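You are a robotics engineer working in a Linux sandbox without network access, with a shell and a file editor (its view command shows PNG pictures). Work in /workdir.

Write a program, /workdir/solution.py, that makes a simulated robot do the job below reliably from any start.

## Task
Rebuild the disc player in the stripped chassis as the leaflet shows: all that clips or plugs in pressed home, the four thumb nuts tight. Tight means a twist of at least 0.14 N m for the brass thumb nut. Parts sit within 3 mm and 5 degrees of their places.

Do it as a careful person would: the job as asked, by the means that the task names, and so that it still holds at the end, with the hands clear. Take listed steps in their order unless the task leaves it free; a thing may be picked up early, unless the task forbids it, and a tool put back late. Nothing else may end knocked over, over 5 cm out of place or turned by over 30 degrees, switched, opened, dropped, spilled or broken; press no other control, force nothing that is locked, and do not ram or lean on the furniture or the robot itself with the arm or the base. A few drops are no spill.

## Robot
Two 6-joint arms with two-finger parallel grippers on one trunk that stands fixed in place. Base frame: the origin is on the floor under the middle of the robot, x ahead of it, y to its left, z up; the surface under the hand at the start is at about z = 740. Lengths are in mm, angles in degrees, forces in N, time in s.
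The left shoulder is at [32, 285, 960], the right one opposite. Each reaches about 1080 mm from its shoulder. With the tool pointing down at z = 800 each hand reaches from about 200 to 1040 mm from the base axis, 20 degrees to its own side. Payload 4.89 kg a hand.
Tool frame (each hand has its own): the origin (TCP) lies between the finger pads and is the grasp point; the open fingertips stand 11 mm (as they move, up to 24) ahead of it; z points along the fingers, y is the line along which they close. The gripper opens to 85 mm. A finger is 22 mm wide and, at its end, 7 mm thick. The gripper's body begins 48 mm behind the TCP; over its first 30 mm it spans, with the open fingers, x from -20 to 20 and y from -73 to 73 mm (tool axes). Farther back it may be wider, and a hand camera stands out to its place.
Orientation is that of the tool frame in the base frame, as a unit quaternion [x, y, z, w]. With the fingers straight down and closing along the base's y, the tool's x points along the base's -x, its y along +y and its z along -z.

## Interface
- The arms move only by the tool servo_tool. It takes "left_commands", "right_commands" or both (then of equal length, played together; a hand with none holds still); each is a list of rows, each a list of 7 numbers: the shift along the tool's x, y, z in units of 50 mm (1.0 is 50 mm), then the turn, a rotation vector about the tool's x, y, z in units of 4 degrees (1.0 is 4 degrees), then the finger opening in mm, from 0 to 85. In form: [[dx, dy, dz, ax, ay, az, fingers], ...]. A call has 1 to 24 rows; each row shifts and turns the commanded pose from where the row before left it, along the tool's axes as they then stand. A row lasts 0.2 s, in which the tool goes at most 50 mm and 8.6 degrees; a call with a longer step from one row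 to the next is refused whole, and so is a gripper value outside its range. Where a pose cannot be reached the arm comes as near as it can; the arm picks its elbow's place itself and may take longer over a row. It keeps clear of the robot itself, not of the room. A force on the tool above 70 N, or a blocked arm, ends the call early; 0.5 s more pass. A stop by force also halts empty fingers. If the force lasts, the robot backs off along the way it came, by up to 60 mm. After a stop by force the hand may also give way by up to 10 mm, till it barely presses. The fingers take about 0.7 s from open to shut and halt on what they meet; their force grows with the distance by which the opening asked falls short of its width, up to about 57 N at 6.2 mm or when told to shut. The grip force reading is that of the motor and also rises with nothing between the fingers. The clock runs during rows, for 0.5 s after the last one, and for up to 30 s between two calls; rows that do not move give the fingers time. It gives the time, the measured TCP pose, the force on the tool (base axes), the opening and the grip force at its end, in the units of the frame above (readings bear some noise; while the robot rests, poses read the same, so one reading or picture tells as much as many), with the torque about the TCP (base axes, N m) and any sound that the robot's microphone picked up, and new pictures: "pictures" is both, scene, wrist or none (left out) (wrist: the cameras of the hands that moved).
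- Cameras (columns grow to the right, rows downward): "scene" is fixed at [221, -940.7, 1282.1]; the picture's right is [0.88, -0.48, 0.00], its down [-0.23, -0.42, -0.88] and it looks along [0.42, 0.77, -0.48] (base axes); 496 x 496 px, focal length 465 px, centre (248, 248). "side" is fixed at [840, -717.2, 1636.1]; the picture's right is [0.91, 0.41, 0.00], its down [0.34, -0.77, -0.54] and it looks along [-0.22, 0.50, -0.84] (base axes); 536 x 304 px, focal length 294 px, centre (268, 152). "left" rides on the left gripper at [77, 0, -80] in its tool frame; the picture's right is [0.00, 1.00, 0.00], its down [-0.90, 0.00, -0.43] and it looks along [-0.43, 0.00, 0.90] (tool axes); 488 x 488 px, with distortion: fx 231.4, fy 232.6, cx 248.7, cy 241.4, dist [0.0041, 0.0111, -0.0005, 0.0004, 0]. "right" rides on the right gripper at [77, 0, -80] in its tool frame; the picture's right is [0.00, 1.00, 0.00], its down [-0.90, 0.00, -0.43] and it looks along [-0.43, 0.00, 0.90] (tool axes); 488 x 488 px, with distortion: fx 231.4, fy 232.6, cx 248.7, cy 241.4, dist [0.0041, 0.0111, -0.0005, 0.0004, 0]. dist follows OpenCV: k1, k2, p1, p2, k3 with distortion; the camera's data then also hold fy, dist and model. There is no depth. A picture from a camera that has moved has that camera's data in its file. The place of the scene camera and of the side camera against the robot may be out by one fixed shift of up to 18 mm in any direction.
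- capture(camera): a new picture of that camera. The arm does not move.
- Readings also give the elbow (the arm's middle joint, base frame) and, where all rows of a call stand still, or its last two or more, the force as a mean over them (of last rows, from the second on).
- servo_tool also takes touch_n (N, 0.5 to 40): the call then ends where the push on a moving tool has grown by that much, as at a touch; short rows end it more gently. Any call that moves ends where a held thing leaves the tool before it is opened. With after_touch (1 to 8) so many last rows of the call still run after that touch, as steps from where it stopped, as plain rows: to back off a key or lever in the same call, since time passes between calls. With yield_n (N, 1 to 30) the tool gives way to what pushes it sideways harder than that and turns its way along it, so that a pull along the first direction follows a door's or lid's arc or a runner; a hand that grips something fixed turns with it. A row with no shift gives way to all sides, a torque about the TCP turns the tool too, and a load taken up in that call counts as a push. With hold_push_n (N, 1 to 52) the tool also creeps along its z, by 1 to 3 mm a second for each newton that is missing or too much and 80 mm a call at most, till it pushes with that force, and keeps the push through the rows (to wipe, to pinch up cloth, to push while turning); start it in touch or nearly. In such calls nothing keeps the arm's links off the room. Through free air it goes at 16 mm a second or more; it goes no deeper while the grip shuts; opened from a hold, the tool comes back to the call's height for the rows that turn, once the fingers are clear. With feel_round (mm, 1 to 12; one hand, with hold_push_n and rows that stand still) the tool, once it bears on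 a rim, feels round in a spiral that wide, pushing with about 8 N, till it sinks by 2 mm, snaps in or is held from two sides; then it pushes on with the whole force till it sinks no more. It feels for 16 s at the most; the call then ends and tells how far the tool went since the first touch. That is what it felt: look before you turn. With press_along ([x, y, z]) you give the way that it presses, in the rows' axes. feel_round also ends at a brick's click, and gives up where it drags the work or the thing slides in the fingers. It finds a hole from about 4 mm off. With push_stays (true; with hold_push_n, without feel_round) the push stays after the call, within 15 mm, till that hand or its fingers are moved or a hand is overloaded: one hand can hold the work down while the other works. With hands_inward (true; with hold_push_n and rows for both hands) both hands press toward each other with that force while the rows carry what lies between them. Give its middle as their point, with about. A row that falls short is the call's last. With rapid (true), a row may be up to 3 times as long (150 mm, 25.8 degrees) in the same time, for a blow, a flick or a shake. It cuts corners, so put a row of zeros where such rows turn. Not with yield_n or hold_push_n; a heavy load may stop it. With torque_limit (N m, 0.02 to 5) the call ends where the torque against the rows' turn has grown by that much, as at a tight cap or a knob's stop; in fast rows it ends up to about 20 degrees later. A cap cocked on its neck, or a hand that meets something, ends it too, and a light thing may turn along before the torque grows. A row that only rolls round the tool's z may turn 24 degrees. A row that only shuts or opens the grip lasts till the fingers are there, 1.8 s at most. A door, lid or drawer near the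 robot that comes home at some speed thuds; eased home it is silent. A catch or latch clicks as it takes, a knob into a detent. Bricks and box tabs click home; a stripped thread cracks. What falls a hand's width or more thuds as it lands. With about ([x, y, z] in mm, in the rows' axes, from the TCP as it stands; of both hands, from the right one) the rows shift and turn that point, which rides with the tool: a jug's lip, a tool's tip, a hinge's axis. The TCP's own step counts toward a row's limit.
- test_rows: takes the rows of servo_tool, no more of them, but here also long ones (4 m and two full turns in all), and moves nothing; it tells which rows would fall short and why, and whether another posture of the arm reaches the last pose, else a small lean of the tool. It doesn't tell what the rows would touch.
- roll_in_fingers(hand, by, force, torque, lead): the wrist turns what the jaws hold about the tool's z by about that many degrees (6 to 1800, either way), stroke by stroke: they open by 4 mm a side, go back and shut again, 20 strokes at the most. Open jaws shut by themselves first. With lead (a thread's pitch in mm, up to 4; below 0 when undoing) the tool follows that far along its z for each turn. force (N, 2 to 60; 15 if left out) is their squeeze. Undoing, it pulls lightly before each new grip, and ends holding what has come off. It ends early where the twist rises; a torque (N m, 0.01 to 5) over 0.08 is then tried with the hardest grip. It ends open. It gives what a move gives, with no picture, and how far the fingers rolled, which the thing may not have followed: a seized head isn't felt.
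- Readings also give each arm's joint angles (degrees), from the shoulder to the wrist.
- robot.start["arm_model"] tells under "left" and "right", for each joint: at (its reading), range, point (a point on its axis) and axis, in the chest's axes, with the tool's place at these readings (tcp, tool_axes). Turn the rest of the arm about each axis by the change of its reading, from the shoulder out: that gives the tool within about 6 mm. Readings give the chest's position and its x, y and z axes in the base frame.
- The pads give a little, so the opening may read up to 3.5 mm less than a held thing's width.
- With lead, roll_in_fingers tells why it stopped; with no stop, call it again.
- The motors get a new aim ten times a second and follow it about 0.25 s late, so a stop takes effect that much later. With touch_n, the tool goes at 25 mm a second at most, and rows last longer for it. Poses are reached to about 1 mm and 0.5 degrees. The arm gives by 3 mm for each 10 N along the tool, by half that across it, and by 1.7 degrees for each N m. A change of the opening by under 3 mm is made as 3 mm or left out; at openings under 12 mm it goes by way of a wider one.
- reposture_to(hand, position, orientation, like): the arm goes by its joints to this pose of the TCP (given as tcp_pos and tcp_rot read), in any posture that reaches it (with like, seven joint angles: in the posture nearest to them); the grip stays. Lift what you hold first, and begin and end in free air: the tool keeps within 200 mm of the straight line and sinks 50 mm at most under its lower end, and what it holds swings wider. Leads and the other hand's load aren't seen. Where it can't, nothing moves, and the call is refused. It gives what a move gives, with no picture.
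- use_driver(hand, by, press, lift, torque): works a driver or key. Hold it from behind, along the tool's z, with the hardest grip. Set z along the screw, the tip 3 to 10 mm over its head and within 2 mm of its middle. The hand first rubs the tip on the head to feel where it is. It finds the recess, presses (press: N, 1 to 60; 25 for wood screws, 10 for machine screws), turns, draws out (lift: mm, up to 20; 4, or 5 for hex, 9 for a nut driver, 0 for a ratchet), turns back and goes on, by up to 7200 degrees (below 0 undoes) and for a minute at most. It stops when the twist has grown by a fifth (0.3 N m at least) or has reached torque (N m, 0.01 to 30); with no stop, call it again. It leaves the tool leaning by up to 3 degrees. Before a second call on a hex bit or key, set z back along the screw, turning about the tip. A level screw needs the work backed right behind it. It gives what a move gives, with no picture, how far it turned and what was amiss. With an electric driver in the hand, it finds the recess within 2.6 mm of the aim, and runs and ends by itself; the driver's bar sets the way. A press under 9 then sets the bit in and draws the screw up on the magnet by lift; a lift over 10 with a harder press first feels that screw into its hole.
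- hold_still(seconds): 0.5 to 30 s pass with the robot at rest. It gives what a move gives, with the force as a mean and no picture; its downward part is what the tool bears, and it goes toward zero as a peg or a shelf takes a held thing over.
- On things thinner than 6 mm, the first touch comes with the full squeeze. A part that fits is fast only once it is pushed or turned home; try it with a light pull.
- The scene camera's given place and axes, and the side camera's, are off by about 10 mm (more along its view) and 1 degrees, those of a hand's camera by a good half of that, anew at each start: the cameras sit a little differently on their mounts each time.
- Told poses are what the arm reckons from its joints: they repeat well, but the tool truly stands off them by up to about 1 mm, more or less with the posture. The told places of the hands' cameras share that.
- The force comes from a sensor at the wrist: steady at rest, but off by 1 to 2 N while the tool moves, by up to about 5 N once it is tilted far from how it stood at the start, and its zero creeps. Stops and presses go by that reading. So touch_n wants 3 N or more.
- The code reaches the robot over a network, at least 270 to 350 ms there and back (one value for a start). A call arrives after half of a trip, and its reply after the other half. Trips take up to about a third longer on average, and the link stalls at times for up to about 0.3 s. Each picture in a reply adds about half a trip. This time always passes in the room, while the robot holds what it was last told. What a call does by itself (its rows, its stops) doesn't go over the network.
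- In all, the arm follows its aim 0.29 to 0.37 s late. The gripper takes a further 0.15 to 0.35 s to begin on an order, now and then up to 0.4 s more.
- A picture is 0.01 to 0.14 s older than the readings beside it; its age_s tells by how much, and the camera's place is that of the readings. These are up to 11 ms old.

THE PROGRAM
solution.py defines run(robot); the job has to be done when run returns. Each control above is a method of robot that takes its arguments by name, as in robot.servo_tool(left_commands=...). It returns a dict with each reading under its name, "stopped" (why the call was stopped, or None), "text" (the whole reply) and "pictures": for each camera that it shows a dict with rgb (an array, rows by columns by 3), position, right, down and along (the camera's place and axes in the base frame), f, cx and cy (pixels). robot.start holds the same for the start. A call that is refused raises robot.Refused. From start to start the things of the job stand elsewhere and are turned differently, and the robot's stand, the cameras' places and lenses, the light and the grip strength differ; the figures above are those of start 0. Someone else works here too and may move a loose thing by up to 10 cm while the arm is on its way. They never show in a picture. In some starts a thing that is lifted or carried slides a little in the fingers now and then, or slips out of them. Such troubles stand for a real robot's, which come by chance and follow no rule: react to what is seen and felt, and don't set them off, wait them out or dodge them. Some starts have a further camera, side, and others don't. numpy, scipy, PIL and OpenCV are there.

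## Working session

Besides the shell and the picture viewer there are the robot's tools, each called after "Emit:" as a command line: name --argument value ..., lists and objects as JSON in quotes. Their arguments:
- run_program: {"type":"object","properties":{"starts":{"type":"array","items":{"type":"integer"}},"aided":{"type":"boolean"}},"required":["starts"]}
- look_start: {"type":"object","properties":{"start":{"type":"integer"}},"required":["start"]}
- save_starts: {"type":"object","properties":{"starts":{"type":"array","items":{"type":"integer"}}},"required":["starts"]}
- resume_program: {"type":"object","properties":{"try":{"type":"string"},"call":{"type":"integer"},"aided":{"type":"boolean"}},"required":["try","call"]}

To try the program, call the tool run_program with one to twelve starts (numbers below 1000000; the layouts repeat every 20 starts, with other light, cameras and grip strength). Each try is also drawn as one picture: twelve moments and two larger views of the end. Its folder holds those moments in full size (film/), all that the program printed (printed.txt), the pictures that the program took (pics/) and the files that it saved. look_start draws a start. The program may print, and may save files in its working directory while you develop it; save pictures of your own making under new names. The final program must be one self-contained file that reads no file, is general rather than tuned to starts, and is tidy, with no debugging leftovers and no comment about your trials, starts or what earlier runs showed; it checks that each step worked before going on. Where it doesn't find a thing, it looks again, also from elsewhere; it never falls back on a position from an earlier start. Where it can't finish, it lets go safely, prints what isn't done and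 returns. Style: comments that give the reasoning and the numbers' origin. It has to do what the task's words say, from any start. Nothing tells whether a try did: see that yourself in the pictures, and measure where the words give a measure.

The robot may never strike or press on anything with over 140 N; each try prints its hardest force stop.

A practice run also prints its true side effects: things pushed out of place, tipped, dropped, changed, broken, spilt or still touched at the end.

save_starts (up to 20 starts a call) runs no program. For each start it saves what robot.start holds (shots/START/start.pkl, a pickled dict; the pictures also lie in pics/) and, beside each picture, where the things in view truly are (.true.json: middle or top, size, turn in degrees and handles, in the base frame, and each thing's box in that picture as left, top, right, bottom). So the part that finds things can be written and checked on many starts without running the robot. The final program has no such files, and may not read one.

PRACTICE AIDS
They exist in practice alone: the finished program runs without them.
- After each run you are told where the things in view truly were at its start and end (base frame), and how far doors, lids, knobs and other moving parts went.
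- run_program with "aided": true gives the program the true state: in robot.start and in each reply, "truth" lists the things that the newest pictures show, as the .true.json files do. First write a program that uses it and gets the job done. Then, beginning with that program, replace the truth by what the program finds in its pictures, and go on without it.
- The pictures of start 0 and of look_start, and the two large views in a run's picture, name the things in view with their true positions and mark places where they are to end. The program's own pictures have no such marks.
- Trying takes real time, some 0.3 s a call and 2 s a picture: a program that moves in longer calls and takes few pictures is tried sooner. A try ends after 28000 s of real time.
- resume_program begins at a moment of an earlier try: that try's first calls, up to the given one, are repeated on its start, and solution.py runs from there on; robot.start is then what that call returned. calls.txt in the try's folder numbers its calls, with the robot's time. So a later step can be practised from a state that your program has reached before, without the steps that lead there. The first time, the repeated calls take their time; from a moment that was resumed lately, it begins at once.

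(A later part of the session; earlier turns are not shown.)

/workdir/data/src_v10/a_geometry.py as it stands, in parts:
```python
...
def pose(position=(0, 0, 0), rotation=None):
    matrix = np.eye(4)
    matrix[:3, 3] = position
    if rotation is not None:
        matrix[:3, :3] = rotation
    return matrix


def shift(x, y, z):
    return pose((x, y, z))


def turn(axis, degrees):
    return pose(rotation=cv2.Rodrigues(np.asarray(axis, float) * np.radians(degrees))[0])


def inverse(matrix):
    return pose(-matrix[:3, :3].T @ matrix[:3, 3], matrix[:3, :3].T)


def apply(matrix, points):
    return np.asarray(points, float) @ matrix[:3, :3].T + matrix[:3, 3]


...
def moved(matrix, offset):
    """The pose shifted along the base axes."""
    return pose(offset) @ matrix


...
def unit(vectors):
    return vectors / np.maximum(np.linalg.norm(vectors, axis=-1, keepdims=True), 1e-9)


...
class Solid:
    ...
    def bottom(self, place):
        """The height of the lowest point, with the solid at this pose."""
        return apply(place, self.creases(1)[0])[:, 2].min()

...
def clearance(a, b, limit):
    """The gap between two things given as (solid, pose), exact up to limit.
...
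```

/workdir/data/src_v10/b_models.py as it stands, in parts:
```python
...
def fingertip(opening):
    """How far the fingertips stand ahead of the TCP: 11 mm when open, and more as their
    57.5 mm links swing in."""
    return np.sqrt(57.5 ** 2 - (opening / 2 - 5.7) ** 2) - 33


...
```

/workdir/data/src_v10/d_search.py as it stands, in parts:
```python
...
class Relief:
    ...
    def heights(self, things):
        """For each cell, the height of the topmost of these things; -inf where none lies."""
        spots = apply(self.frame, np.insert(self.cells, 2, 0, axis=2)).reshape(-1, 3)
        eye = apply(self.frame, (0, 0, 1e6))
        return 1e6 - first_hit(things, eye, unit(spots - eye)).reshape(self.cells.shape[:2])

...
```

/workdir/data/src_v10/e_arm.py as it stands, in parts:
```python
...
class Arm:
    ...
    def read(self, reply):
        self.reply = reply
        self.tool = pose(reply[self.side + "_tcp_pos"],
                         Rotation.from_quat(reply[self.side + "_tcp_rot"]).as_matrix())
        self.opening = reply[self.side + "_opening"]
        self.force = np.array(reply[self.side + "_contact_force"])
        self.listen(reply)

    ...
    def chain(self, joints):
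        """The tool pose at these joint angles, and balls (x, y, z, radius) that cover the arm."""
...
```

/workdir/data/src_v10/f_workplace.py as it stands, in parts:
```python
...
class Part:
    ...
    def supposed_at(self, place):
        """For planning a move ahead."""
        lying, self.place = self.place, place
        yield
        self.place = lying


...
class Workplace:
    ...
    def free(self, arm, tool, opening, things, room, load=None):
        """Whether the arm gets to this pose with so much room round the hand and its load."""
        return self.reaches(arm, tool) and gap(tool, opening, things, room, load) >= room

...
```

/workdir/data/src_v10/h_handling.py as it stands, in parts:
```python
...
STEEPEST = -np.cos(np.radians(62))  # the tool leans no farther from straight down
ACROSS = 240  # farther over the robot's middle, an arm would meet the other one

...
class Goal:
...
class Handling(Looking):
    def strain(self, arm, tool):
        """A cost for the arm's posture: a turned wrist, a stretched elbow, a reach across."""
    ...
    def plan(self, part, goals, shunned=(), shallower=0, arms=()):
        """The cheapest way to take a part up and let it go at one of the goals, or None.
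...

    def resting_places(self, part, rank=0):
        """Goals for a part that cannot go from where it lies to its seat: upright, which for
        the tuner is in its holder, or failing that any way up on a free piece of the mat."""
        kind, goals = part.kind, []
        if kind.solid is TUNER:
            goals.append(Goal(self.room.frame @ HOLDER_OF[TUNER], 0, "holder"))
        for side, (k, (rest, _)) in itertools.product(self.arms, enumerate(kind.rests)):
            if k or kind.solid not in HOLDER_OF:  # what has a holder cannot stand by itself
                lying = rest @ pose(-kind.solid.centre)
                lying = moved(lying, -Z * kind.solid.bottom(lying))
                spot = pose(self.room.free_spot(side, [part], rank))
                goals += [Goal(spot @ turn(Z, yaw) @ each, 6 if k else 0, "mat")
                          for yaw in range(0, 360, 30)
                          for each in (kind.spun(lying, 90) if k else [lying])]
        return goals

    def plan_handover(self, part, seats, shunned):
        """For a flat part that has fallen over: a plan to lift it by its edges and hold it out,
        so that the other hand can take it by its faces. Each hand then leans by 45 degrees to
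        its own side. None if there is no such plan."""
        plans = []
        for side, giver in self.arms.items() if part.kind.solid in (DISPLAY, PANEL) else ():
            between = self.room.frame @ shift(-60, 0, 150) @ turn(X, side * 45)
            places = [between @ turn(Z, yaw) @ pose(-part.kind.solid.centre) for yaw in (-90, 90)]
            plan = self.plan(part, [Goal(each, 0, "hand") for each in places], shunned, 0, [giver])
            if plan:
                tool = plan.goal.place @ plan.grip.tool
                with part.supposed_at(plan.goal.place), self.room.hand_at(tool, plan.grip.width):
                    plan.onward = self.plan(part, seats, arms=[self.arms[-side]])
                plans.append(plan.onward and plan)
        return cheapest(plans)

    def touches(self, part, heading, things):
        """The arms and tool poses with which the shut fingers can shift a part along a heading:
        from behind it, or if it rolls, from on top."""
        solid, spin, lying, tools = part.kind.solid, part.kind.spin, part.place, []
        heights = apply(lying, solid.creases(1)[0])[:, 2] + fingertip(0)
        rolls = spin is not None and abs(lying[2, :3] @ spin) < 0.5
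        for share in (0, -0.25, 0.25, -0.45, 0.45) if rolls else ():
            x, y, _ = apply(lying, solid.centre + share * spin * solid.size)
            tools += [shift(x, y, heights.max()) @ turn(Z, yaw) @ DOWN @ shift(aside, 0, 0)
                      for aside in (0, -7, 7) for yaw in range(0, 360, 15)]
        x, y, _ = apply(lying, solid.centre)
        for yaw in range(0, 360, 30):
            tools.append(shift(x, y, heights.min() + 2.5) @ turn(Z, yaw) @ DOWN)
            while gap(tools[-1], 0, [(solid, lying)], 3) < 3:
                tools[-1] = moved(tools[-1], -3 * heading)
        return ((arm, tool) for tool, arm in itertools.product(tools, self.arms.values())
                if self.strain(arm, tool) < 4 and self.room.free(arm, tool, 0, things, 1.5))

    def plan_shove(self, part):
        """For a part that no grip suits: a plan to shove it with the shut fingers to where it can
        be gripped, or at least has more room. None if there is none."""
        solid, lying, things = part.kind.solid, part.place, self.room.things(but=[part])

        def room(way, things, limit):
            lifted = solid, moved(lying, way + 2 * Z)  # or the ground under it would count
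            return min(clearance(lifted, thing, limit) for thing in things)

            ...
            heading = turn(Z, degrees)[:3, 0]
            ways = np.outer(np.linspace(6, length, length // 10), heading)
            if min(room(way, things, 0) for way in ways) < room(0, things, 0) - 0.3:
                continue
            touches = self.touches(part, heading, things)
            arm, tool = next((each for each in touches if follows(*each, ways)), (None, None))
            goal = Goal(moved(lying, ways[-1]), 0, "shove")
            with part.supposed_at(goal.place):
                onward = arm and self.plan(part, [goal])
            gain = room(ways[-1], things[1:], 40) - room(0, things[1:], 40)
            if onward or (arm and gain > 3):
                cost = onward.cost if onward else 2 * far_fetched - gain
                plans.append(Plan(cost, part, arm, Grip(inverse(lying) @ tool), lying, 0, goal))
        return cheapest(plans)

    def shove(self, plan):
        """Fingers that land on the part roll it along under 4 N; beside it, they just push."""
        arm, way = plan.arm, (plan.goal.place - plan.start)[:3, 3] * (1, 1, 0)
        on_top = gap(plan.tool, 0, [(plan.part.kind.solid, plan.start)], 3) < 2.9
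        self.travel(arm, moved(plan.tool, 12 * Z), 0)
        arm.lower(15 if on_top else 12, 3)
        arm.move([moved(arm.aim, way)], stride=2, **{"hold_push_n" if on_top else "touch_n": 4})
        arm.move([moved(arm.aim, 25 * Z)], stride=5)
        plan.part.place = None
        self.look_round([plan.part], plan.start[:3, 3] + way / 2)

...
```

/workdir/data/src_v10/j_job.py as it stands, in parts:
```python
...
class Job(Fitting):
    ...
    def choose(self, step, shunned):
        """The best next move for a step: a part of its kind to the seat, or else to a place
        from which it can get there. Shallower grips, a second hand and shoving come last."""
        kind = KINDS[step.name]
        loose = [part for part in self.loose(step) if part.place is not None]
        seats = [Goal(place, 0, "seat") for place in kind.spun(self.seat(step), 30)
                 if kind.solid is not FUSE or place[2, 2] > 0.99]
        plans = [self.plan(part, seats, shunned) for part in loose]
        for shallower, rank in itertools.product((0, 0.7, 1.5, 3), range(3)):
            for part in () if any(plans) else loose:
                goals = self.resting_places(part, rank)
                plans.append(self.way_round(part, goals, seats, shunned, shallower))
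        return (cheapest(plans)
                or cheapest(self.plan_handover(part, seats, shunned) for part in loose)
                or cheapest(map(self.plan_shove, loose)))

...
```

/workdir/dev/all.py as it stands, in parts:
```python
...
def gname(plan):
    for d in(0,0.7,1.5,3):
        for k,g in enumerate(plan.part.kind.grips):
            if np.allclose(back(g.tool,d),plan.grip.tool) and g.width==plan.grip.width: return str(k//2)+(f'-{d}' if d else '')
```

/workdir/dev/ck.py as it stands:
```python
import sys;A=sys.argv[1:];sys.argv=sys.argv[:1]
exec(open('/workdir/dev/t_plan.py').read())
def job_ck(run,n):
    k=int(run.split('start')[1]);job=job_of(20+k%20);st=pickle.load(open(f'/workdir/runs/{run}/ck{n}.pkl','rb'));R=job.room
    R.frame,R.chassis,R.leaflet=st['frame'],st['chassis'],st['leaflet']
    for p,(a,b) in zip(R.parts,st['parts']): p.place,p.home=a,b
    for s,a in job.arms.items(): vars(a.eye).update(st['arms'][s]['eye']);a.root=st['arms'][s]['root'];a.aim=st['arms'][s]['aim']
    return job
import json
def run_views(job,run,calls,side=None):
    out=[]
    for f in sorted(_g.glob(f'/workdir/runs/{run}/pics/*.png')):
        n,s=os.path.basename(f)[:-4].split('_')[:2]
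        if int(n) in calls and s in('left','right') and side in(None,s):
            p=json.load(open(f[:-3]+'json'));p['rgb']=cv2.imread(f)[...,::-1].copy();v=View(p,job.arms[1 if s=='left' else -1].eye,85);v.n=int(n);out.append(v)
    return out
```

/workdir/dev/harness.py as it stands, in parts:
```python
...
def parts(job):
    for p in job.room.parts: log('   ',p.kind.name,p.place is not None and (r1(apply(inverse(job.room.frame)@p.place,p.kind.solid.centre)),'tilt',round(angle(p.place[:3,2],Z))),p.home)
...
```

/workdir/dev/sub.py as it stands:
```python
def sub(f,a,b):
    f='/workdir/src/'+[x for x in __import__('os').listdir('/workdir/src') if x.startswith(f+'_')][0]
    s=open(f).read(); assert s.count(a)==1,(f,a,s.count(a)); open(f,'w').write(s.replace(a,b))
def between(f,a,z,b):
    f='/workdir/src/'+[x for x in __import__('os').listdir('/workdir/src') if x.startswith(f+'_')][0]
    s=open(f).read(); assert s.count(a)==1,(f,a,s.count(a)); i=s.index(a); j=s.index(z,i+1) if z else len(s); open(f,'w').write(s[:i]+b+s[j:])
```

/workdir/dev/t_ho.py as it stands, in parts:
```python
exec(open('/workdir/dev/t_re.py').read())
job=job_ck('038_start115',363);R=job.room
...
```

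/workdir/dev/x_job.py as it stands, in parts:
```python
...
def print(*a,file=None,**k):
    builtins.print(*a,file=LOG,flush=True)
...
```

```bash
cd /workdir && for n in 158 160; do echo "=== $n"; awk '/step 17 front/,0' runs/044_start$n/log.txt | grep -vE "fit#|^  [0-9]+ t|TRUTH|False|panel None" | cut -c1-170 | sed -n 6,24p; done; cat dev/t_re.py; cat src/d_search.py | sed -n 150,396p
```

```text
=== 158
   look_round ['[137.4,39.4,15.6] z[-0.9,-0.0,-0.4] x[-0.4,0.0,0.9]']
   DRAG None
GAVE UP step front panel dev time cap
CHECKPOINT 619 end real 4417 cpu 460
TRUE {'black front panel': '[230.0,39.0,-23.0]'} unseen ['grey clamp bridge']
RESULT ['front panel']
=== 160
   look_round ['[140.0,25.2,-0.7] z[-1.0,0.0,-0.0] x[-0.0,-0.0,1.0]']
   DRAG None
   look_round ['[130.8,20.4,11.3] z[0.9,-0.0,0.4] x[0.4,-0.0,-0.9]']
   DRAG None
GAVE UP step front panel dev time cap
CHECKPOINT 614 end real 4543 cpu 551
TRUE {'black front panel': '[223.0,22.0,-26.0]'} unseen []
RESULT ['front panel']
exec(open('/workdir/dev/ck.py').read())
def show(job,p): return p.place is not None and (apply(inverse(job.room.frame)@p.place,p.kind.solid.centre).round(1),(inverse(job.room.frame)@p.place)[:3,2].round(2),(inverse(job.room.frame)@p.place)[:3,0].round(2))
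_s=search
def search(kind,count,lists,views,things):
    r=_s(kind,count,lists,views,things)
    if r: print('   scores',[float(round(examine(kind,p,views,things)[0],2)) for p in r],end=' ')
    return r
def again(run,ck,k,calls,area,fallen=True,hint=False):
    job=job_ck(run,ck);p=job.room.parts[k];p.place=None;V=run_views(job,run,calls);t=time.time()
    if len(area)==2 and np.isscalar(area[0]): x,y=area;area=((x-130,y-130),(x+130,y+130))
    job.find([p],V,area,fallen,[job.seat(STEPS[k])] if hint else ());print(run,len(V),p.kind.name,show(job,p),f'{time.time()-t:.0f}s')
        point, and a mask of the cells where it may lie like that."""
        rest, found = rest @ pose(-solid.centre), []
        points, tangents, patches, materials = template(solid, rest)
        spots, hull = np.vstack([points, patches]), apply(rest, solid.creases(3)[0])
        # From one yaw to the next, the farthest point moves by little more than a cell.
        arc = np.radians(period) * np.linalg.norm(spots[:, :2], axis=1).max()
        yaws = np.linspace(0, period, max(int(arc / self.cell / 1.3), 1), endpoint=False)
        for lean, base, mask in stances:
            left, top, columns, rows = cv2.boundingRect(mask.astype(np.uint8))
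            for yaw in yaws if rows else ():
                turned = lean @ turn(Z, yaw)
                heights = hull @ turned[2, :3]
                if np.ptp(heights) > 90:  # nothing here is high enough to prop it up so
                    continue
                turned[2, 3] = base - heights.min()
                cells = np.rint(apply(turned, spots) / (self.cell, self.cell, self.LEVEL))
                headings = np.arctan2(tangents @ turned[1, :3], tangents @ turned[0, :3])
                sides = np.rint(headings / np.pi * self.SIDES) % self.SIDES
                score = self.tally(mask[top:top + rows, left:left + columns],
                                   cells + (left, top, 0), sides.tolist() + materials)
                for _ in range(count):
                    _, best, _, (i, j) = cv2.minMaxLoc(score)
                    place = self.frame @ shift(*self.cells[top + j, left + i], 0) @ turned @ rest
                    found.append((best / 100 / len(points), place))
                    cv2.circle(score, (i, j), int(12 / self.cell), self.BARRED, -1)
        return found


def template(solid, rest):
    """What shows from straight above: edge points with their tangents, and patches of colour."""
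    random, eye = np.random.default_rng(0), apply(inverse(rest), (0.1, 0.2, 2000))
    points, tangents = solid.outline(eye, 1.5)
    few = np.resize(random.permutation(len(points)), 100)
    patches, material, _ = surface(solid, eye, 1500)
    groups = [np.flatnonzero(material == name) for name in TONES]
    shares = np.sqrt([len(group) for group in groups])
    some = np.concatenate([group[:round(22 * share / shares.sum())]
                           for group, share in zip(groups, shares)])
    return (apply(rest, points[few]), tangents[few] @ rest[:3, :3].T,
            apply(rest, patches[some]), material[some].tolist())


def best_views(views, solid, place, things, count):
    """The views that show most of the solid, and largest."""
    shares = np.random.default_rng(0).uniform(-0.4, 0.4, (24, 3))
    spots, ranked = apply(place, solid.centre + solid.size * shares), []
    for view in views:
        seen = apply(inverse(view.camera), spots)
        ranked.append(view.shows(seen, view.hiders(things)).mean() / np.linalg.norm(seen.mean(0)))
    return [views[k] for k in np.argsort(ranked)[::-1][:count] if ranked[k] > 0.3 * max(ranked)]


def upright_at(solid, place):
    """A frame at the solid's middle with the base's axes, as seen from the solid's own."""
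    return inverse(place) @ pose(apply(place, solid.centre))


def firmness(kind, place, views, things):
    """From 0 to 1: whether edges of its own hold a part at this pose against every motion.

    What merely resembles it borrows the edges of other things, or edges that all run one way or
    lie at one end. A true part's edges are worth 0.13 or more even for the least held motion."""
    # A motion that no edge tells is not held, unless it is a round part's spin.
    spin = np.r_[0, 0, 0, 0 * Z if kind.spin is None else kind.spin]
    found, expected = 1e-3 * np.outer(spin, spin), 1e-3 * np.eye(6)
    for view in views:
        edges = view.edges(kind.solid, place, things, 4)
        if len(edges):
            weight = edges.nearest(np.zeros(len(edges)), 1.2)[1]
            for thing in things:
                weight[edges.run_along(view.known_edges(*thing))] = 0
            found = found + (edges.slope.T * weight) @ edges.slope
            expected = expected + edges.slope.T @ edges.slope
    return min(eigh(found, expected, eigvals_only=True)[0] / 0.13, 1)


def examine(kind, place, views, things):
    """Fits a rough pose to the views. Returns how much it then looks like the part, and the pose.
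    What reaches into the bench or another thing is no part, however like it looks."""
    solid = kind.solid
    views, lean = best_views(views, solid, place, things, 5), min(10, 400 / solid.extent)
    for _ in range(2):
        freedom = leeway(upright_at(solid, place), (2, 2, 2), (lean, lean, lean / 2))
        place, worth = fit(solid, place, views, freedom, things, reach=9)
    overlap = -min(solid.bottom(place) - BENCH, *(clearance((solid, place), each, -2.5)
                   for each in things if each[0] not in (HOLDERS, LEAFLET)))
    score = worth + 0.3 * likeness(solid, place, views, things) - 0.08 * (overlap - 2.5)
    return score * max(firmness(kind, place, views, things), 0.3), place


def jostle(kind, score, place, views, things):
    """Tries to better a doubtful find by fitting it from poses all round it."""
    solid = kind.solid
    for start in kind.tumbled(place) if kind.spin is Z else ():
        score, place = max((score, place), examine(kind, start, views, things), key=first)
    for step in np.random.default_rng(0).normal(size=(12, 6)) if kind.spin is not Z else ():
        freedom = leeway(upright_at(solid, place), (4, 4, 3), [min(14, 400 / solid.extent)] * 3)
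        start = place @ twist(freedom @ step)
        score, place = max((score, place), examine(kind, start, views, things), key=first)
    return score, place


def play(solid, place):
    """How far a pose that was found from afar may be off."""
    return leeway(upright_at(solid, place), (1.5, 1.5, 1), [min(4, 150 / solid.extent)] * 3)


def measure(solid, guesses, views, things):
    """Fits guesses to views from near by, and returns the best as (score, the fit's worth, pose).
    The first guess is the likeliest; another has to be clearly better."""
    tries = []
    for k, place in enumerate(guesses):
        for reach in (12, 5):
            place, worth = fit(solid, place, views, play(solid, place), things, reach)
        # Glare can spoil the colours of two views, and must not outvote a large part's many edges.
        colours = max(likeness(solid, place, views, things), -10 / solid.extent)
        tries.append((worth + 0.3 * colours - 0.04 * bool(k), worth, place))
    return max(tries, key=first)


def by_its_buttons(place, views, things):
    """The front panel's outline does not tell which way round it is, and little of a shift along
    it. Its pale buttons settle both; where they fail to show, they are on the side not seen."""
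    spots = np.array([[(-5.02, y, z + dz) for y, z in BUTTONS] for dz in (0, -9, 9)])

    def evidence(place):
        total = 0.3 * (place[1, 1] + place[2, 2])  # in doubt, it is turned as in its holder
        for view in views:
            local = inverse(view.camera) @ place
            seen = apply(local, spots)
            if unit(seen[0, 1]) @ local[:3, 0] > 0.3:
                middle, below, above = view.tones(seen)[..., 0]
                shown = view.shows(np.vstack(seen), view.hiders(things)).reshape(3, -1).all(0)
                total += (np.clip(middle - np.maximum(below, above), 0, 0.6) - 0.15) @ shown
        return total

    middle = pose(PANEL.centre)
    ways = [place] + [place @ middle @ turn(axis, 180) @ inverse(middle) for axis in (X, Y, Z)]
    near = max(ways, key=evidence)
    best = max((each @ shift(0, y, 0) for each in ways for y in range(-40, 41, 2)), key=evidence)
    return best if evidence(best) > max(evidence(near) + 0.4, 1) else near


def by_its_hole(place, views):
    """A nut's wheel fits the pictures either way round. Its dark hole tells where the boss is,
    since the hole's mouth stands 3.5 mm off the wheel on that side."""
    bore = [radius * turn(Z, phase)[:3, 0] for radius in (0.8, 1.8) for phase in range(0, 360, 45)]

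    def brightness(place):
        total = 0
        for view in views:
            local = inverse(view.camera) @ place
            mouth = NUT.size[2] * (local[:3, 3] @ local[:3, 2] < 0)
            total += view.tones(apply(local, bore + mouth * Z))[:, 0].sum()
        return total

    wheel = pose(NUT.middle[0])
    return min((place, place @ wheel @ turn(X, 180) @ inverse(wheel)), key=brightness)


def on_the_bench(kind, relief, heights):
    """The stances of a part outside the chassis; across the mat's edge it leans to the bench."""
    bare = np.isinf(heights)
    stances = [(LEVEL, base, bare) for base in kind.bases]
    for (axis, end), degrees in itertools.product(np.ndindex(2, 2), kind.leans):
        outward = (2 * end - 1) * (relief.cells[..., axis] - MAT[end, axis])
        astride = (outward > -4) & (outward < min(kind.solid.extent, 30) + 2)
        lean = turn(np.cross(Z, np.eye(3)[axis]), (2 * end - 1) * degrees)
        stances.append((lean, -MAT_THICKNESS, bare & astride))
    return stances


def in_the_chassis(kind, relief, heights):
    """The stances of a part that has dropped into the chassis. The panel stays on top of it."""
    if kind.solid is PANEL:
        return [(turn(X, degrees), base, np.isfinite(heights))
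                for degrees in (-4, 0, 4) for base in (40, 50, 59)]
    return [(LEVEL, deck, np.abs(heights - deck) < 4) for deck in DECKS]


def askew(kind, relief, heights):
    """The stances of a part that has come down with one end on something; a round one rolls off."""
    leans = itertools.product((X, Y), (-45, -30, -15, 15, 30, 45)) if kind.spin is None else ()
    return [(turn(axis, degrees), base, mask) for axis, degrees in leans
            for base, mask in ((0, np.isinf(heights)), (FLOOR, np.isfinite(heights)))]


def candidates(kind, rests, relief, stances, count):
    """Rough poses of a kind of part: a list for each of count spots, the likeliest first."""
    solid, found = kind.solid, []
    for rotation, period in rests:
        found += relief.matches(solid, rotation, period, stances, min(count, 7))
    spots, middles = [], np.zeros((0, 3))
    for score, place in sorted(found, key=first, reverse=True)[:1500]:
        gaps = np.linalg.norm(middles - apply(place, solid.centre), axis=1)
        if not len(gaps) or gaps.min() > max(12, 0.6 * solid.extent):
            if len(spots) < count and score > 0.1:
                spots.append([(score, place)])
                middles = np.vstack([middles, apply(place, solid.centre)])
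        else:
            spot = spots[gaps.argmin()]
            if (len(spot) < 4 and score > 0.75 * spot[0][0]
                    and all(kind.apart(place, other)[1] > 22 for _, other in spot)):
                spot.append((score, place))
    return [[place for _, place in spot] for spot in spots]


def search(kind, count, lists, views, things):
    """The poses, best first, at which the views show a part of this kind that is not among the
    things. The lists of candidates are gone through side by side, until count are certain.
    Parts score 0.3 to 0.85, and what merely resembles them 0.3 at most."""
    found, doubtful, known = [], [], [place for solid, place in things if solid is kind.solid]

    def scoring(least):
        kept = []
        for score, place in sorted(found, key=first, reverse=True):
            if score > least and all(kind.apart(place, other)[0] > 10 for other in known + kept):
                kept.append(place)
        return kept

    for rank, spots in enumerate(itertools.zip_longest(*lists)):
        if rank > count and len(scoring(0.36)) >= count:
            break
        for spot in filter(None, spots):
            score, place = max((examine(kind, place, views, things) for place in spot), key=first)
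            if kind.solid is PANEL:
                score, place = examine(kind, by_its_buttons(place, views, things), views, things)
            if score < 0.36:
                doubtful.append((score, place))
            elif score < 0.42 or angle(place[:3, 2], Z) > 10:
                found.append(jostle(kind, score, place, views, things))
            else:
                found.append((score, place))
    for score, place in sorted(doubtful, key=first, reverse=True)[:count + 4]:
        if score > 0.04 and len(scoring(0.36)) < count:
            found.append(jostle(kind, score, place, views, things))
    return scoring(0.27)


def find_chassis(views):
    """The chassis's rough pose, its open side toward the robot. Its mat lies on the bench."""
    within_reach = (320, -440), (1000, 440)
    relief = Relief(views, shift(0, 0, BENCH + MAT_THICKNESS), within_reach, [], cell=4)
    anywhere = [(LEVEL, CHASSIS.low[:, 2].min(), np.ones(relief.cells.shape[:2], bool))]
    _, place = max((relief.matches(CHASSIS, turn(Z, yaw), 0, anywhere, 1)[0]
                    for yaw in np.arange(-12, 13, 1.5)), key=first)
    return fit_chassis(place, views, (10, 6))
```

```bash
cd /workdir && cat runs/0[2-4]*/log.txt runs/047*/printed.txt | grep "slipped out of the fingers" | grep -v "raise\|Lost" | sort | uniq -c | sort -rn; echo; cat runs/0[2-4]*/log.txt | grep "^PLAN" | grep -v None | awk '{print $2}' | sort | uniq -c | sort -rn; grep -B1 "slipped out of the fingers" runs/03[6-9]*/log.txt runs/046*/log.txt | grep " @ " | cut -c6-200 | sed 's/F \[.*o / /' | head -40
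```

```text
     19 thumb nut: it slipped out of the fingers
     13 tuner: it slipped out of the fingers
      7 display: it slipped out of the fingers
      6 fuse: it slipped out of the fingers
      4 drive: it slipped out of the fingers
      3 front panel: it slipped out of the fingers
      3 decoder board: it slipped out of the fingers
      2 mains board: it slipped out of the fingers
      1 switch: it slipped out of the fingers
      1 damper: it slipped out of the fingers
      1 clamp bridge: it slipped out of the fingers

    563 damper
    469 thumb
    310 tuner
    195 display
    190 front
    173 fuse
    146 switch
    138 cooler
    128 clamp
    121 mains
    119 decoder
    105 drive
036_start105/log.txt-  189 t491 r 12r j0  @ [65.0,-262.3,133.0]  0.0 41.8 r6 the held thing left the tool; the commanded pose is now the measured one
036_start105/log.txt-  439 t1767 r 18r j0  @ [7.2,7.7,111.9]  0.0 45.2 r18 the held thing left the tool; the commanded pose is now the measured one
036_start107/log.txt-  403 t1615 r 21r j0  @ [10.5,-347.0,152.3]  20.8 0.1 heard: thud | r8 the held thing left the tool; the commanded pose is now the meas
036_start110/log.txt-  38 t136 r 13r j0  @ [-27.8,-257.6,117.4]  0.0 43.4 r5 the held thing left the tool; the commanded pose is now the measured one
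036_start110/log.txt-  378 t1405 r 5r j0 {'touch_n': 25} @ [-132.5,-431.7,41.3]  0.0 38.8 r5 the held thing left the tool; the commanded pose is now the mea
036_start110/log.txt-  445 t1736 r 22r j0  @ [-72.0,-280.4,108.5]  0.0 39.1 r22 the held thing left the tool; the commanded pose is now the measured one
036_start111/log.txt-  348 t1236 r 24r j0  @ [23.4,-385.3,109.5]  0.0 33.8 r5 the held thing left the tool; the commanded pose is now the measured one
036_start111/log.txt-  418 t1742 r 24r j0  @ [51.0,-203.6,174.6]  46.0 2.0 heard: thud | r21 the held thing left the tool; the commanded pose is now the m
038_start114/log.txt-  56 t185 l 21r j0  @ [12.0,138.5,113.9]  0.0 35.7 r21 the held thing left the tool; the commanded pose is now the measured one
038_start115/log.txt-  391 t1614 r 4r j0 {'touch_n': 25} @ [157.5,39.9,74.5]  0.0 34.7 r4 the held thing left the tool; the commanded pose is now the measured
038_start118/log.txt-  364 t1352 r 21r j0  @ [34.0,-466.7,101.7]  0.0 31.8 r5 the held thing left the tool; the commanded pose is now the measured one
038_start125/log.txt-  36 t132 r 4r j0 {'touch_n': 25} @ [-30.3,-262.1,56.2]  0.0 31.9 r4 the held thing left the tool; the commanded pose is now the measur
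039_start126/log.txt-  646 t2269 l 24r j0  @ [-174.2,302.1,275.7]  0.0 46.6 heard: thud | r22 the held thing left the tool; the commanded pose is now the m
039_start129/log.txt-  197 t568 l 3r j0  @ [-12.2,143.8,53.6]  0.0 43.6 r3 the held thing left the tool; the commanded pose is now the measured one
039_start133/log.txt-  349 t1066 r 4r j0 {'touch_n': 25} @ [-163.5,-440.5,41.3]  0.0 39.3 r4 the held thing left the tool; the commanded pose is now the mea
039_start135/log.txt-  250 t639 r 5r j0 {'touch_n': 25} @ [82.0,-312.7,73.7]  0.0 35.1 r5 the held thing left the tool; the commanded pose is now the measur
039_start135/log.txt-  392 t991 l 19r j0  @ [-25.5,275.8,121.5]  0.0 35.0 r5 the held thing left the tool; the commanded pose is now the measured one
039_start135/log.txt-  434 t1121 r 24r j0  @ [-39.5,-420.0,51.4]  0.0 38.4 r1 the held thing left the tool; the commanded pose is now the measured one
039_start135/log.txt-  492 t1595 r 24r j0  @ [-25.6,-266.4,120.8]  0.0 39.3 heard: thud | r12 the held thing left the tool; the commanded pose is now the me
039_start137/log.txt-  590 t2021 r 5r j31 {'touch_n': 6} @ [85.5,-194.3,61.6]  31.5 0.1 r1 the held thing left the tool; the commanded pose is now the measure
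039_start137/log.txt-  631 t2204 r 24r j0  @ [-56.7,32.1,157.9]  0.0 44.8 r4 the held thing left the tool; the commanded pose is now the measured one
039_start137/log.txt-  647 t2256 r 24r j0  @ [96.9,-142.4,109.1]  0.0 42.1 r17 the held thing left the tool; the commanded pose is now the measured one
046_start138/log.txt-  103 t293 l 19r j0  @ [159.7,234.2,115.1]  0.0 34.3 r12 the held thing left the tool; the commanded pose is now the measured one
046_start142/log.txt-  148 t377 r 12r j0  @ [21.6,-169.8,134.6]  0.0 34.7 r11 the held thing left the tool; the commanded pose is now the measured one
046_start147/log.txt-  395 t1251 r 5r j0 {'touch_n': 25} @ [45.8,-419.7,47.9]  0.0 37.7 r5 the held thing left the tool; the commanded pose is now the measu
046_start172/log.txt-  205 t483 r 12r j0  @ [82.6,-313.1,81.0]  0.0 40.8 r1 the held thing left the tool; the commanded pose is now the measured one
046_start176/log.txt-  133 t396 l 23r j0  @ [233.7,261.4,48.5]  0.0 35.0 r1 the held thing left the tool; the commanded pose is now the measured one
```

```bash
cd /workdir && cat > dev/t_put.py <<'E'
exec(open('/workdir/dev/t_re.py').read())
def put(run,ck,k,c,z,x):
    job=job_ck(run,ck);p=job.room.parts[k];z=unit(np.array(z,float));x=np.array(x,float);x=unit(x-z*(x@z))
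    p.place=job.room.frame@pose(c,np.c_[x,np.cross(z,x),z])@pose(-p.kind.solid.centre);return job,p
def tell(job,k):
    t=time.time();plan=job.choose(STEPS[k],());F=inverse(job.room.frame)
    print(plan and (plan.arm.side,gname(plan),plan.goal.kind,round(plan.cost,1),(F@plan.tool)[:3,3].round(),(F@plan.tool)[:3,2].round(2),(plan.goal.place-plan.start)[:3,3].round()),f'{time.time()-t:.0f}s',flush=True);return plan
E
cat > /tmp/t11.py <<'E'
exec(open('/workdir/dev/t_put.py').read())
job,p=put('044_start158',552,17,(138.2,38.6,15.1),(-0.9,0,-0.42),(-0.42,0,0.9));tell(job,17)
names={id(v):k for k,v in globals().items() if isinstance(v,Solid)}
things=job.room.things(but=[p])
for d in (0,30,70,120):
    print(d,sorted((round(clearance((PANEL,moved(p.place,d*Y+2*Z)),t,5),1),names[id(t[0])]) for t in things)[:3])
print([(a.side,(inverse(job.room.frame)@t)[:3,3].round()) for a,t in job.touches(p,Y,things)][:5])
for d in (70,120):
    with p.supposed_at(moved(p.place,d*Y)): tell(job,17)
E
python3 /tmp/t11.py
```

```text
None 3s
0 [(np.float64(1.9), 'HOLDERS'), (np.float64(2.9), 'GROUND'), (5, 'BRIDGE')]
30 [(np.float64(1.9), 'HOLDERS'), (np.float64(2.8), 'GROUND'), (5, 'BRIDGE')]
70 [(np.float64(1.9), 'HOLDERS'), (np.float64(2.8), 'GROUND'), (5, 'BRIDGE')]
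120 [(np.float64(1.8), 'HOLDERS'), (np.float64(2.8), 'GROUND'), (5, 'BRIDGE')]
[('right', array([ 138., -156.,   28.])), ('right', array([ 138., -159.,   28.])), ('right', array([ 138., -156.,   28.])), ('right', array([ 138., -153.,   28.])), ('right', array([ 138., -156.,   28.]))]
None 3s
None 2s
```

```bash
cd /workdir && python3 - <<'E'
exec(open('/workdir/dev/sub.py').read())
sub('h',"""            places = [between @ turn(Z, yaw) @ pose(-part.kind.solid.centre) for yaw in (-90, 90)]
            plan = self.plan(part, [Goal(each, 0, "hand") for each in places], shunned, 0, [giver])
            if plan:
""","""            goals = [Goal(between @ turn(Z, yaw) @ pose(-part.kind.solid.centre), 0, "hand")
                     for yaw in (-90, 90)]
            if plan := self.plan_at_any_depth(part, goals, shunned, [giver]):
""")
sub('h',"""    def resting_places(self""","""    def plan_at_any_depth(self, part, goals, shunned=(), arms=()):
        plans = (self.plan(part, goals, shunned, shallower, arms) for shallower in SHALLOWER)
        return next(filter(None, plans), None)

    def resting_places(self""")
sub('h',"onward = arm and self.plan(part, [goal])","onward = arm and self.plan_at_any_depth(part, [goal])")
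sub('h',"""ACROSS = 240 ""","""SHALLOWER = 0, 0.7, 1.5, 3  # mm by which a grip gives up depth, where the ground is in the way
ACROSS = 240 """)
sub('j',"itertools.product((0, 0.7, 1.5, 3), range(3))","itertools.product(SHALLOWER, range(3))")
E
cat >> /tmp/t11.py <<'E'
job,p=put('044_start160',547,17,(131.2,20.6,12.4),(0.92,0,0.38),(0.38,0,-0.92));tell(job,17)
for d in (70,120):
    with p.supposed_at(moved(p.place,d*Y)): tell(job,17)
E
python3 /tmp/t11.py; python3 dev/t_plan.py 36
```

```text
None 3s
0 [(np.float64(1.9), 'HOLDERS'), (np.float64(2.9), 'GROUND'), (5, 'BRIDGE')]
30 [(np.float64(1.9), 'HOLDERS'), (np.float64(2.8), 'GROUND'), (5, 'BRIDGE')]
70 [(np.float64(1.9), 'HOLDERS'), (np.float64(2.8), 'GROUND'), (5, 'BRIDGE')]
120 [(np.float64(1.8), 'HOLDERS'), (np.float64(2.8), 'GROUND'), (5, 'BRIDGE')]
[('right', array([ 138., -156.,   28.])), ('right', array([ 138., -159.,   28.])), ('right', array([ 138., -156.,   28.])), ('right', array([ 138., -153.,   28.])), ('right', array([ 138., -156.,   28.]))]
('left', None, 'shove', np.float64(3.0), array([176.,  44.,  27.]), array([-0., -0., -1.]), array([-15.,  26.,   0.])) 1s
('left', '3-1.5', 'hand', np.float64(2.8), array([130., 204.,  33.]), array([ 0.42,  0.  , -0.91]), array([-219., -143.,  109.])) 0s
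None 2s
None 2s
('left', '8-3', 'hand', np.float64(3.4), array([124., 231.,  32.]), array([ 0.38,  0.  , -0.92]), array([-170., -125.,  130.])) 0s
16 15s  fuse:lNones2.1>l5m2.1>l0s2.3 tune:r1h2.9>r0s2.0
```

```bash
cd /workdir && python3 - <<'E'
exec(open('/workdir/dev/sub.py').read())
sub('h',"""        for yaw in range(0, 360, 30):
            tools.append(shift(x, y, heights.min() + 2.5) @ turn(Z, yaw) @ DOWN)
""","""        for z, yaw in itertools.product((heights.min() + 2.5, heights.mean()), range(0, 360, 30)):
            tools.append(shift(x, y, z) @ turn(Z, yaw) @ DOWN)
""")
E
cat >> /tmp/t11.py <<'E'
things=job.room.things(but=[p])
for d in (0,30,70,120):
    print(d,sorted((round(clearance((PANEL,moved(p.place,d*Y+2*Z)),t,5),1),names[id(t[0])]) for t in things)[:3])
for a,t in list(job.touches(p,Y,things))[:6]: print(a.side,(inverse(job.room.frame)@t)[:3,3].round(),[min((round(gap(moved(t,d*Y),0,[th],4),1),names[id(th[0])]) for th in things) for d in (40,80,120)])
E
python3 /tmp/t11.py
```

```text
None 5s
0 [(np.float64(1.9), 'HOLDERS'), (np.float64(2.9), 'GROUND'), (5, 'BRIDGE')]
30 [(np.float64(1.9), 'HOLDERS'), (np.float64(2.8), 'GROUND'), (5, 'BRIDGE')]
70 [(np.float64(1.9), 'HOLDERS'), (np.float64(2.8), 'GROUND'), (5, 'BRIDGE')]
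120 [(np.float64(1.8), 'HOLDERS'), (np.float64(2.8), 'GROUND'), (5, 'BRIDGE')]
[('right', array([ 138., -156.,   28.])), ('right', array([ 138., -159.,   28.])), ('right', array([ 138., -156.,   28.])), ('right', array([ 138., -153.,   28.])), ('right', array([ 138., -156.,   28.]))]
('left', None, 'shove', np.float64(3.0), array([176.,  44.,  27.]), array([-0., -0., -1.]), array([-15.,  26.,   0.])) 2s
('left', '3-1.5', 'hand', np.float64(2.8), array([130., 204.,  33.]), array([ 0.42,  0.  , -0.91]), array([-219., -143.,  109.])) 0s
('right', None, 'shove', np.float64(2.8), array([ 130., -174.,   39.]), array([ 0., -0., -1.]), array([  0., 120.,   0.])) 4s
('left', None, 'shove', np.float64(2.8), array([ 131., -104.,   39.]), array([ 0., -0., -1.]), array([ 0., 30.,  0.])) 1s
('left', '8-3', 'hand', np.float64(3.4), array([124., 231.,  32.]), array([ 0.38,  0.  , -0.92]), array([-170., -125.,  130.])) 0s
0 [(np.float64(1.0), 'GROUND'), (np.float64(2.0), 'HOLDERS'), (5, 'BRIDGE')]
30 [(np.float64(1.0), 'GROUND'), (np.float64(1.9), 'HOLDERS'), (5, 'BRIDGE')]
70 [(np.float64(1.0), 'GROUND'), (np.float64(1.8), 'HOLDERS'), (5, 'BRIDGE')]
120 [(np.float64(1.0), 'GROUND'), (np.float64(1.8), 'HOLDERS'), (5, 'BRIDGE')]
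right [ 130. -174.   39.] [(4, 'BRIDGE'), (np.float64(3.6), 'HOLDERS'), (4, 'BRIDGE')]
right [ 130. -177.   39.] [(np.float64(2.8), 'CHASSIS'), (np.float64(2.9), 'CHASSIS'), (np.float64(3.0), 'CHASSIS')]
right [ 130. -174.   39.] [(np.float64(2.7), 'CHASSIS'), (np.float64(2.8), 'CHASSIS'), (np.float64(2.9), 'CHASSIS')]
right [ 130. -177.   39.] [(np.float64(2.8), 'CHASSIS'), (np.float64(2.9), 'CHASSIS'), (np.float64(3.0), 'CHASSIS')]
right [ 130. -174.   39.] [(np.float64(2.7), 'CHASSIS'), (np.float64(2.8), 'CHASSIS'), (np.float64(2.9), 'CHASSIS')]
```

```bash
cd /workdir && python3 - <<'E'
exec(open('/workdir/dev/sub.py').read())
sub('h',"""        x, y, _ = apply(lying, solid.centre)
        for z, yaw in itertools.product((heights.min() + 2.5, heights.mean()), range(0, 360, 30)):
""","""        x, y, middle = apply(lying, solid.centre) + fingertip(0) * Z
        for z, yaw in itertools.product((heights.min() + 2.5, middle), range(0, 360, 30)):
""")
E
python3 /tmp/t11.py | grep -E "^\(|None"; cat dev/patch_drops.py; for n in 150 151 156; do echo "=== $n"; awk '/step 16 disp/,/step 17 fr/' runs/044_start$n/log.txt | grep -vE "fit#|^  [0-9]+ t|False|display None" | cut -c1-170 | head -22; done
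```

```text
('right', None, 'shove', np.float64(2.7), array([ 138., -156.,   39.]), array([-0., -0., -1.]), array([  0., 120.,   0.])) 5s
('left', None, 'shove', np.float64(3.0), array([176.,  44.,  27.]), array([-0., -0., -1.]), array([-15.,  26.,   0.])) 2s
('left', '3-1.5', 'hand', np.float64(2.8), array([130., 204.,  33.]), array([ 0.42,  0.  , -0.91]), array([-219., -143.,  109.])) 0s
('right', None, 'shove', np.float64(2.8), array([ 130., -174.,   37.]), array([ 0., -0., -1.]), array([  0., 120.,   0.])) 5s
('left', None, 'shove', np.float64(2.8), array([ 131., -104.,   37.]), array([ 0., -0., -1.]), array([ 0., 30.,  0.])) 1s
('left', '8-3', 'hand', np.float64(3.4), array([124., 231.,  32.]), array([ 0.38,  0.  , -0.92]), array([-170., -125.,  130.])) 0s
# practice only: lets the display / panel go early on its way to the seat, several times
_tr=Job.travel;COUNT={};RNG=[None];TIMES=int(open('/workdir/dev/times.txt').read().split()[0]);SEED=int(open('/workdir/dev/times.txt').read().split()[1]) or int.from_bytes(os.urandom(2),'big');log('SEED',SEED)
WANT={};PR={'display':1.3,'front panel':1,'tuner':0.4,'fuse':0.3,'thumb nut':0.2,'damper':0}
def travel(self,arm,goal,jaw=None,load=None,but=(),look=False):
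    RNG[0]=RNG[0] or np.random.default_rng(int(self.robot.start['t'])+SEED)
    if load and id(but[0]) not in WANT: WANT[id(but[0])]=int(RNG[0].random()+PR.get(but[0].kind.name,0.15))
    if load and COUNT.get(id(but[0]),0)<WANT[id(but[0])] and self.plan_in_hand.goal.kind=='seat':
        way=self.room.route(arm,arm.aim,goal,min(arm.opening,85),self.room.things(but),load);rows=way and arm.rows(way[:-1],0,30)
        if rows and len(rows)>2:
            COUNT[id(but[0])]=COUNT.get(id(but[0]),0)+1;rows=[r for r,_ in rows[:RNG[0].integers(min(5,len(rows)),min(len(rows),13)+1)]]
            for r in rows[-2:]: r[6]=min(85,arm.opening+12)
            arm.read(self.robot.servo_tool(**{arm.side+'_commands':rows},pictures='none'))
            arm.aim=arm.tool;log('DROP',but[0].kind.name,r1(apply(inverse(self.room.frame),arm.tool[:3,3])))
            arm.move([],min(85,arm.opening+10),rest=3);arm.move([],0,rest=1);raise Lost('dropped on purpose')
    return _tr(self,arm,goal,jaw,load,but,look)
Job.travel=travel
wrap_after(Job,'look_round',lambda j,r,ps,*a:log('TRUTH',[r1(apply(inverse(j.room.frame),t['centre'])) for t in j.robot.last if t['name']==TN[ps[0].kind.name] and 'centre' in t]))

_co2=Job.carry_out
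def co2(self,step):
    CAP[0]=min(time.time()-T0+1000,6000)
    try: _co2(self,step)
    except Stuck as e:
        log('GAVE UP step',step.name,e);CAP[0]+=300;self.leave()
        if step.name in('decoder board','mains board','drive') or time.time()-T0>5500: raise
Job.carry_out=co2
=== 150
CHECKPOINT 484 step 16 display real 3259 cpu 126
PLAN display 7.3 right open 32.3 grip 4 -> mat from [146.9,-221.5,4.2] z[1.0,0.1,0.1] x[0.1,0.0,-1.0]
   seen True [146.9,-221.8,4.7] z[1.0,0.1,-0.0] x[-0.0,-0.0,-1.0] truth-belief [-0.5,0.2,0.7]
PLAN display 3.7 right open 83.6 grip 3 -> seat from [-70.0,-285.0,4.7] z[-0.5,0.9,0.0] x[-0.0,0.0,-1.0]
   seen True [-70.3,-285.2,4.7] z[-0.5,0.9,-0.0] x[-0.0,-0.0,-1.0] truth-belief [-0.4,0.2,0.7]
DROP display [-72.5,-217.3,161.1]
display: dropped on purpose
   look_round ['[-56.9,-187.4,16.7] z[0.0,0.4,0.9] x[-0.0,-0.9,0.4]']
TRUTH ['[-56.5,-187.1,16.4]']
   DRAG None
   look_round ['[-56.5,-187.5,16.5] z[-0.0,0.4,0.9] x[-0.0,-0.9,0.4]']
TRUTH ['[-56.5,-187.1,16.4]']
   DRAG None
   look_along ['[-64.9,-180.5,0.8] z[0.0,1.0,0.1] x[-0.1,-0.1,1.0]']
   DRAG None
TRUTH ['[-56.5,-187.1,16.4]']
TRUTH ['[-56.5,-187.1,16.4]']
TRUTH ['[-56.5,-187.1,16.4]']
TRUTH ['[-56.5,-187.1,16.4]']
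TRUTH ['[-56.5,-187.1,16.4]']
GAVE UP step display dev time cap
CHECKPOINT 574 step 17 front panel real 4358 cpu 451
=== 151
CHECKPOINT 488 step 16 display real 3319 cpu 161
PLAN display 3.9 right open 83.6 grip 3 -> seat from [212.0,-428.3,3.6] z[-0.8,0.7,0.1] x[-0.1,-0.0,-1.0]
   seen True [216.0,-428.5,3.4] z[-0.8,0.6,0.1] x[-0.1,-0.0,-1.0] truth-belief [-0.0,0.0,0.7]
DROP display [155.3,-319.6,175.0]
display: dropped on purpose
   look_round ['[180.0,-337.4,16.8] z[0.1,1.0,-0.0] x[-0.4,0.0,-0.9]']
TRUTH ['[180.0,-337.4,18.1]']
   DRAG None
   look_round ['[179.5,-337.4,18.2] z[0.1,1.0,-0.0] x[-0.4,0.0,-0.9]']
TRUTH ['[180.0,-337.4,18.1]']
   DRAG None
   look_along ['[180.2,-337.2,17.4] z[0.1,1.0,-0.0] x[-0.4,0.0,-0.9]']
   DRAG None
TRUTH ['[180.0,-337.4,18.1]']
TRUTH ['[180.0,-337.4,18.1]']
TRUTH ['[180.0,-337.4,18.1]']
TRUTH ['[180.0,-337.4,18.1]']
TRUTH ['[180.0,-337.4,18.1]']
GAVE UP step display dev time cap
CHECKPOINT 564 step 17 front panel real 4382 cpu 477
=== 156
CHECKPOINT 841 step 16 display real 4663 cpu 541
PLAN display 1.6 right open 21.4 grip 0 -> seat from [149.1,-372.4,18.2] z[-0.0,-0.0,1.0] x[1.0,-0.0,0.0]
   seen True [149.1,-372.0,18.0] z[-0.0,0.0,1.0] x[1.0,-0.0,0.0] truth-belief [-0.3,-0.9,0.1]
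DROP display [100.0,-287.3,131.3]
display: dropped on purpose
   look_round ['[90.1,-304.5,13.1] z[-1.0,-0.0,0.0] x[0.0,0.2,1.0]']
TRUTH ['[89.8,-305.0,13.1]']
PLAN display 6.0 right open 48 grip 9 -> hand from [90.1,-304.5,13.1] z[-1.0,-0.0,0.0] x[0.0,0.2,1.0]
   seen True [89.9,-305.0,13.3] z[-1.0,-0.0,0.0] x[0.0,0.2,1.0] truth-belief [-0.1,0.0,-0.2]
DROP display [-71.4,-53.3,133.8]
display: dropped on purpose
   look_round ['[-86.3,-8.0,20.4] z[-1.0,0.0,0.0] x[0.0,0.0,1.0]']
TRUTH ['[-86.2,-8.9,20.1]']
   DRAG None
   look_round ['[-86.4,-8.3,20.0] z[-1.0,0.0,0.0] x[0.0,-0.0,1.0]']
TRUTH ['[-86.2,-8.9,20.1]']
   DRAG None
TRUTH ['[-86.2,-8.9,20.1]']
TRUTH ['[-86.2,-8.9,20.1]']
   look_round ['[-86.1,-9.2,19.9] z[-1.0,0.0,0.0] x[0.0,-0.0,1.0]']
TRUTH ['[-86.2,-8.9,20.1]']
   DRAG None
```

```bash
cd /workdir && python3 - <<'E'
exec(open('/workdir/dev/sub.py').read())
between('h',"    def touches(self","    def plan_shove(self",'''    def touches(self, part, heading, things):
        """The arms and tool poses with which the shut fingers can shift a part along a heading:
        from behind it or from on top, which comes first if it rolls."""
        solid, spin, lying = part.kind.solid, part.kind.spin, part.place
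        middle, beside = apply(lying, solid.centre), np.cross(Z, heading)
        foot = np.r_[middle[:2], solid.bottom(lying) + 2.5]
        rolls = spin is not None and abs(lying[2, :3] @ spin) < 0.5

        def backed_out(tip, yaw, aside, way, room):
            tool = pose(tip) @ turn(Z, yaw) @ DOWN @ shift(aside, 0, -fingertip(0))
            while gap(tool, 0, [(solid, lying)], room) < room:
                tool = moved(tool, way)
            return tool

        tops = ([middle + lying[:3, :3] @ (share * spin * solid.size)
                 for share in (0, -0.25, 0.25, -0.45, 0.45)] if rolls else [middle])
        on_top = (backed_out(tip, yaw, aside, Z, 0.1) for tip, aside, yaw
                  in itertools.product(tops, (0, -7, 7), range(0, 360, 15 if rolls else 45)))
        behind = (backed_out(tip + offset * beside, yaw, 0, -3 * heading, 3) for offset, tip, yaw
                  in itertools.product((0, -12, 12), (foot, middle), range(0, 360, 30)))
        tools = itertools.chain(*((on_top, behind) if rolls else (behind, on_top)))
        return ((arm, tool) for tool in tools for arm in self.arms.values()
                if self.strain(arm, tool) < 4 and self.room.free(arm, tool, 0, things, 1.5))

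''')
sub('h','"""Fingers that land on the part roll it along under 4 N;','"""Fingers that land on the part draw it along under 4 N;')
E
cat > /tmp/t12.py <<'E'
exec(open('/workdir/dev/t_put.py').read())
for a in [('044_start150',484,16,(-56.9,-187.4,16.7),(0,0.41,0.91),(0,-0.91,0.41)),('044_start151',488,16,(179.5,-337.4,18.2),(0.1,1,-0.04),(-0.4,0,-0.9)),('044_start156',841,16,(-86.3,-8,20.1),(-1,0,0),(0,0,1)),('044_start158',552,17,(138.2,38.6,15.1),(-0.9,0,-0.42),(-0.42,0,0.9)),('044_start160',547,17,(131.2,20.6,12.4),(0.92,0,0.38),(0.38,0,-0.92)),('044_start154',539,17,(69,8,55.5),(1,0,0),(0,0.06,-1))]:
    job,p=put(*a);tell(job,a[2])
E
(python3 /tmp/t12.py & python3 dev/t_plan.py 36; wait); awk '/step 15 clamp/,/step 16 dis/' runs/044_start159/log.txt | grep -vE "fit#|^  [0-9]+ t|False" | cut -c1-170 | head -16
```

```text
('right', None, 'shove', np.float64(1.3), array([ -57., -194.,   60.]), array([-0.,  0., -1.]), array([  0., -70.,   0.])) 8s
('right', None, 'shove', np.float64(162.6), array([ 113., -349.,   42.]), array([ 0., -0., -1.]), array([70.,  0.,  0.])) 6s
('left', None, 'shove', np.float64(1.3), array([-86.,  -8.,  49.]), array([-0., -0., -1.]), array([-26.,  15.,   0.])) 4s
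16 18s  fuse:lNones2.1>l5m2.1>l0s2.3 tune:r1h2.9>r0s2.0
('right', None, 'shove', np.float64(2.7), array([ 138., -156.,   39.]), array([-0., -0., -1.]), array([  0., 120.,   0.])) 4s
('right', None, 'shove', np.float64(2.8), array([ 130., -174.,   37.]), array([ 0., -0., -1.]), array([  0., 120.,   0.])) 7s
('left', '8-3', 'hand', np.float64(3.3), array([69., 97., 82.]), array([-0.  ,  0.06, -1.  ]), array([-106.,    9.,   78.])) 0s
CHECKPOINT 545 step 15 clamp bridge real 3748 cpu 358
PLAN clamp bridge 1.4 right open 43.8 grip 0 -> seat from [162.4,-240.4,7.7] z[0.0,-0.0,1.0]
   seen True [163.0,-240.3,7.1] z[0.0,0.0,1.0] 
     off seat hover [0.3,0.1,10.0] [0.2,-0.0,0.0]
     off seat sunk True [6.7,-0.3,0.5] [0.7,-1.1,-0.2]
clamp bridge: it does not show at its seat
TRUTH []
PLAN clamp bridge None
PLAN clamp bridge None
PLAN clamp bridge None
TRUTH []
PLAN clamp bridge None
TRUTH []
PLAN clamp bridge None
TRUTH []
PLAN clamp bridge None
```

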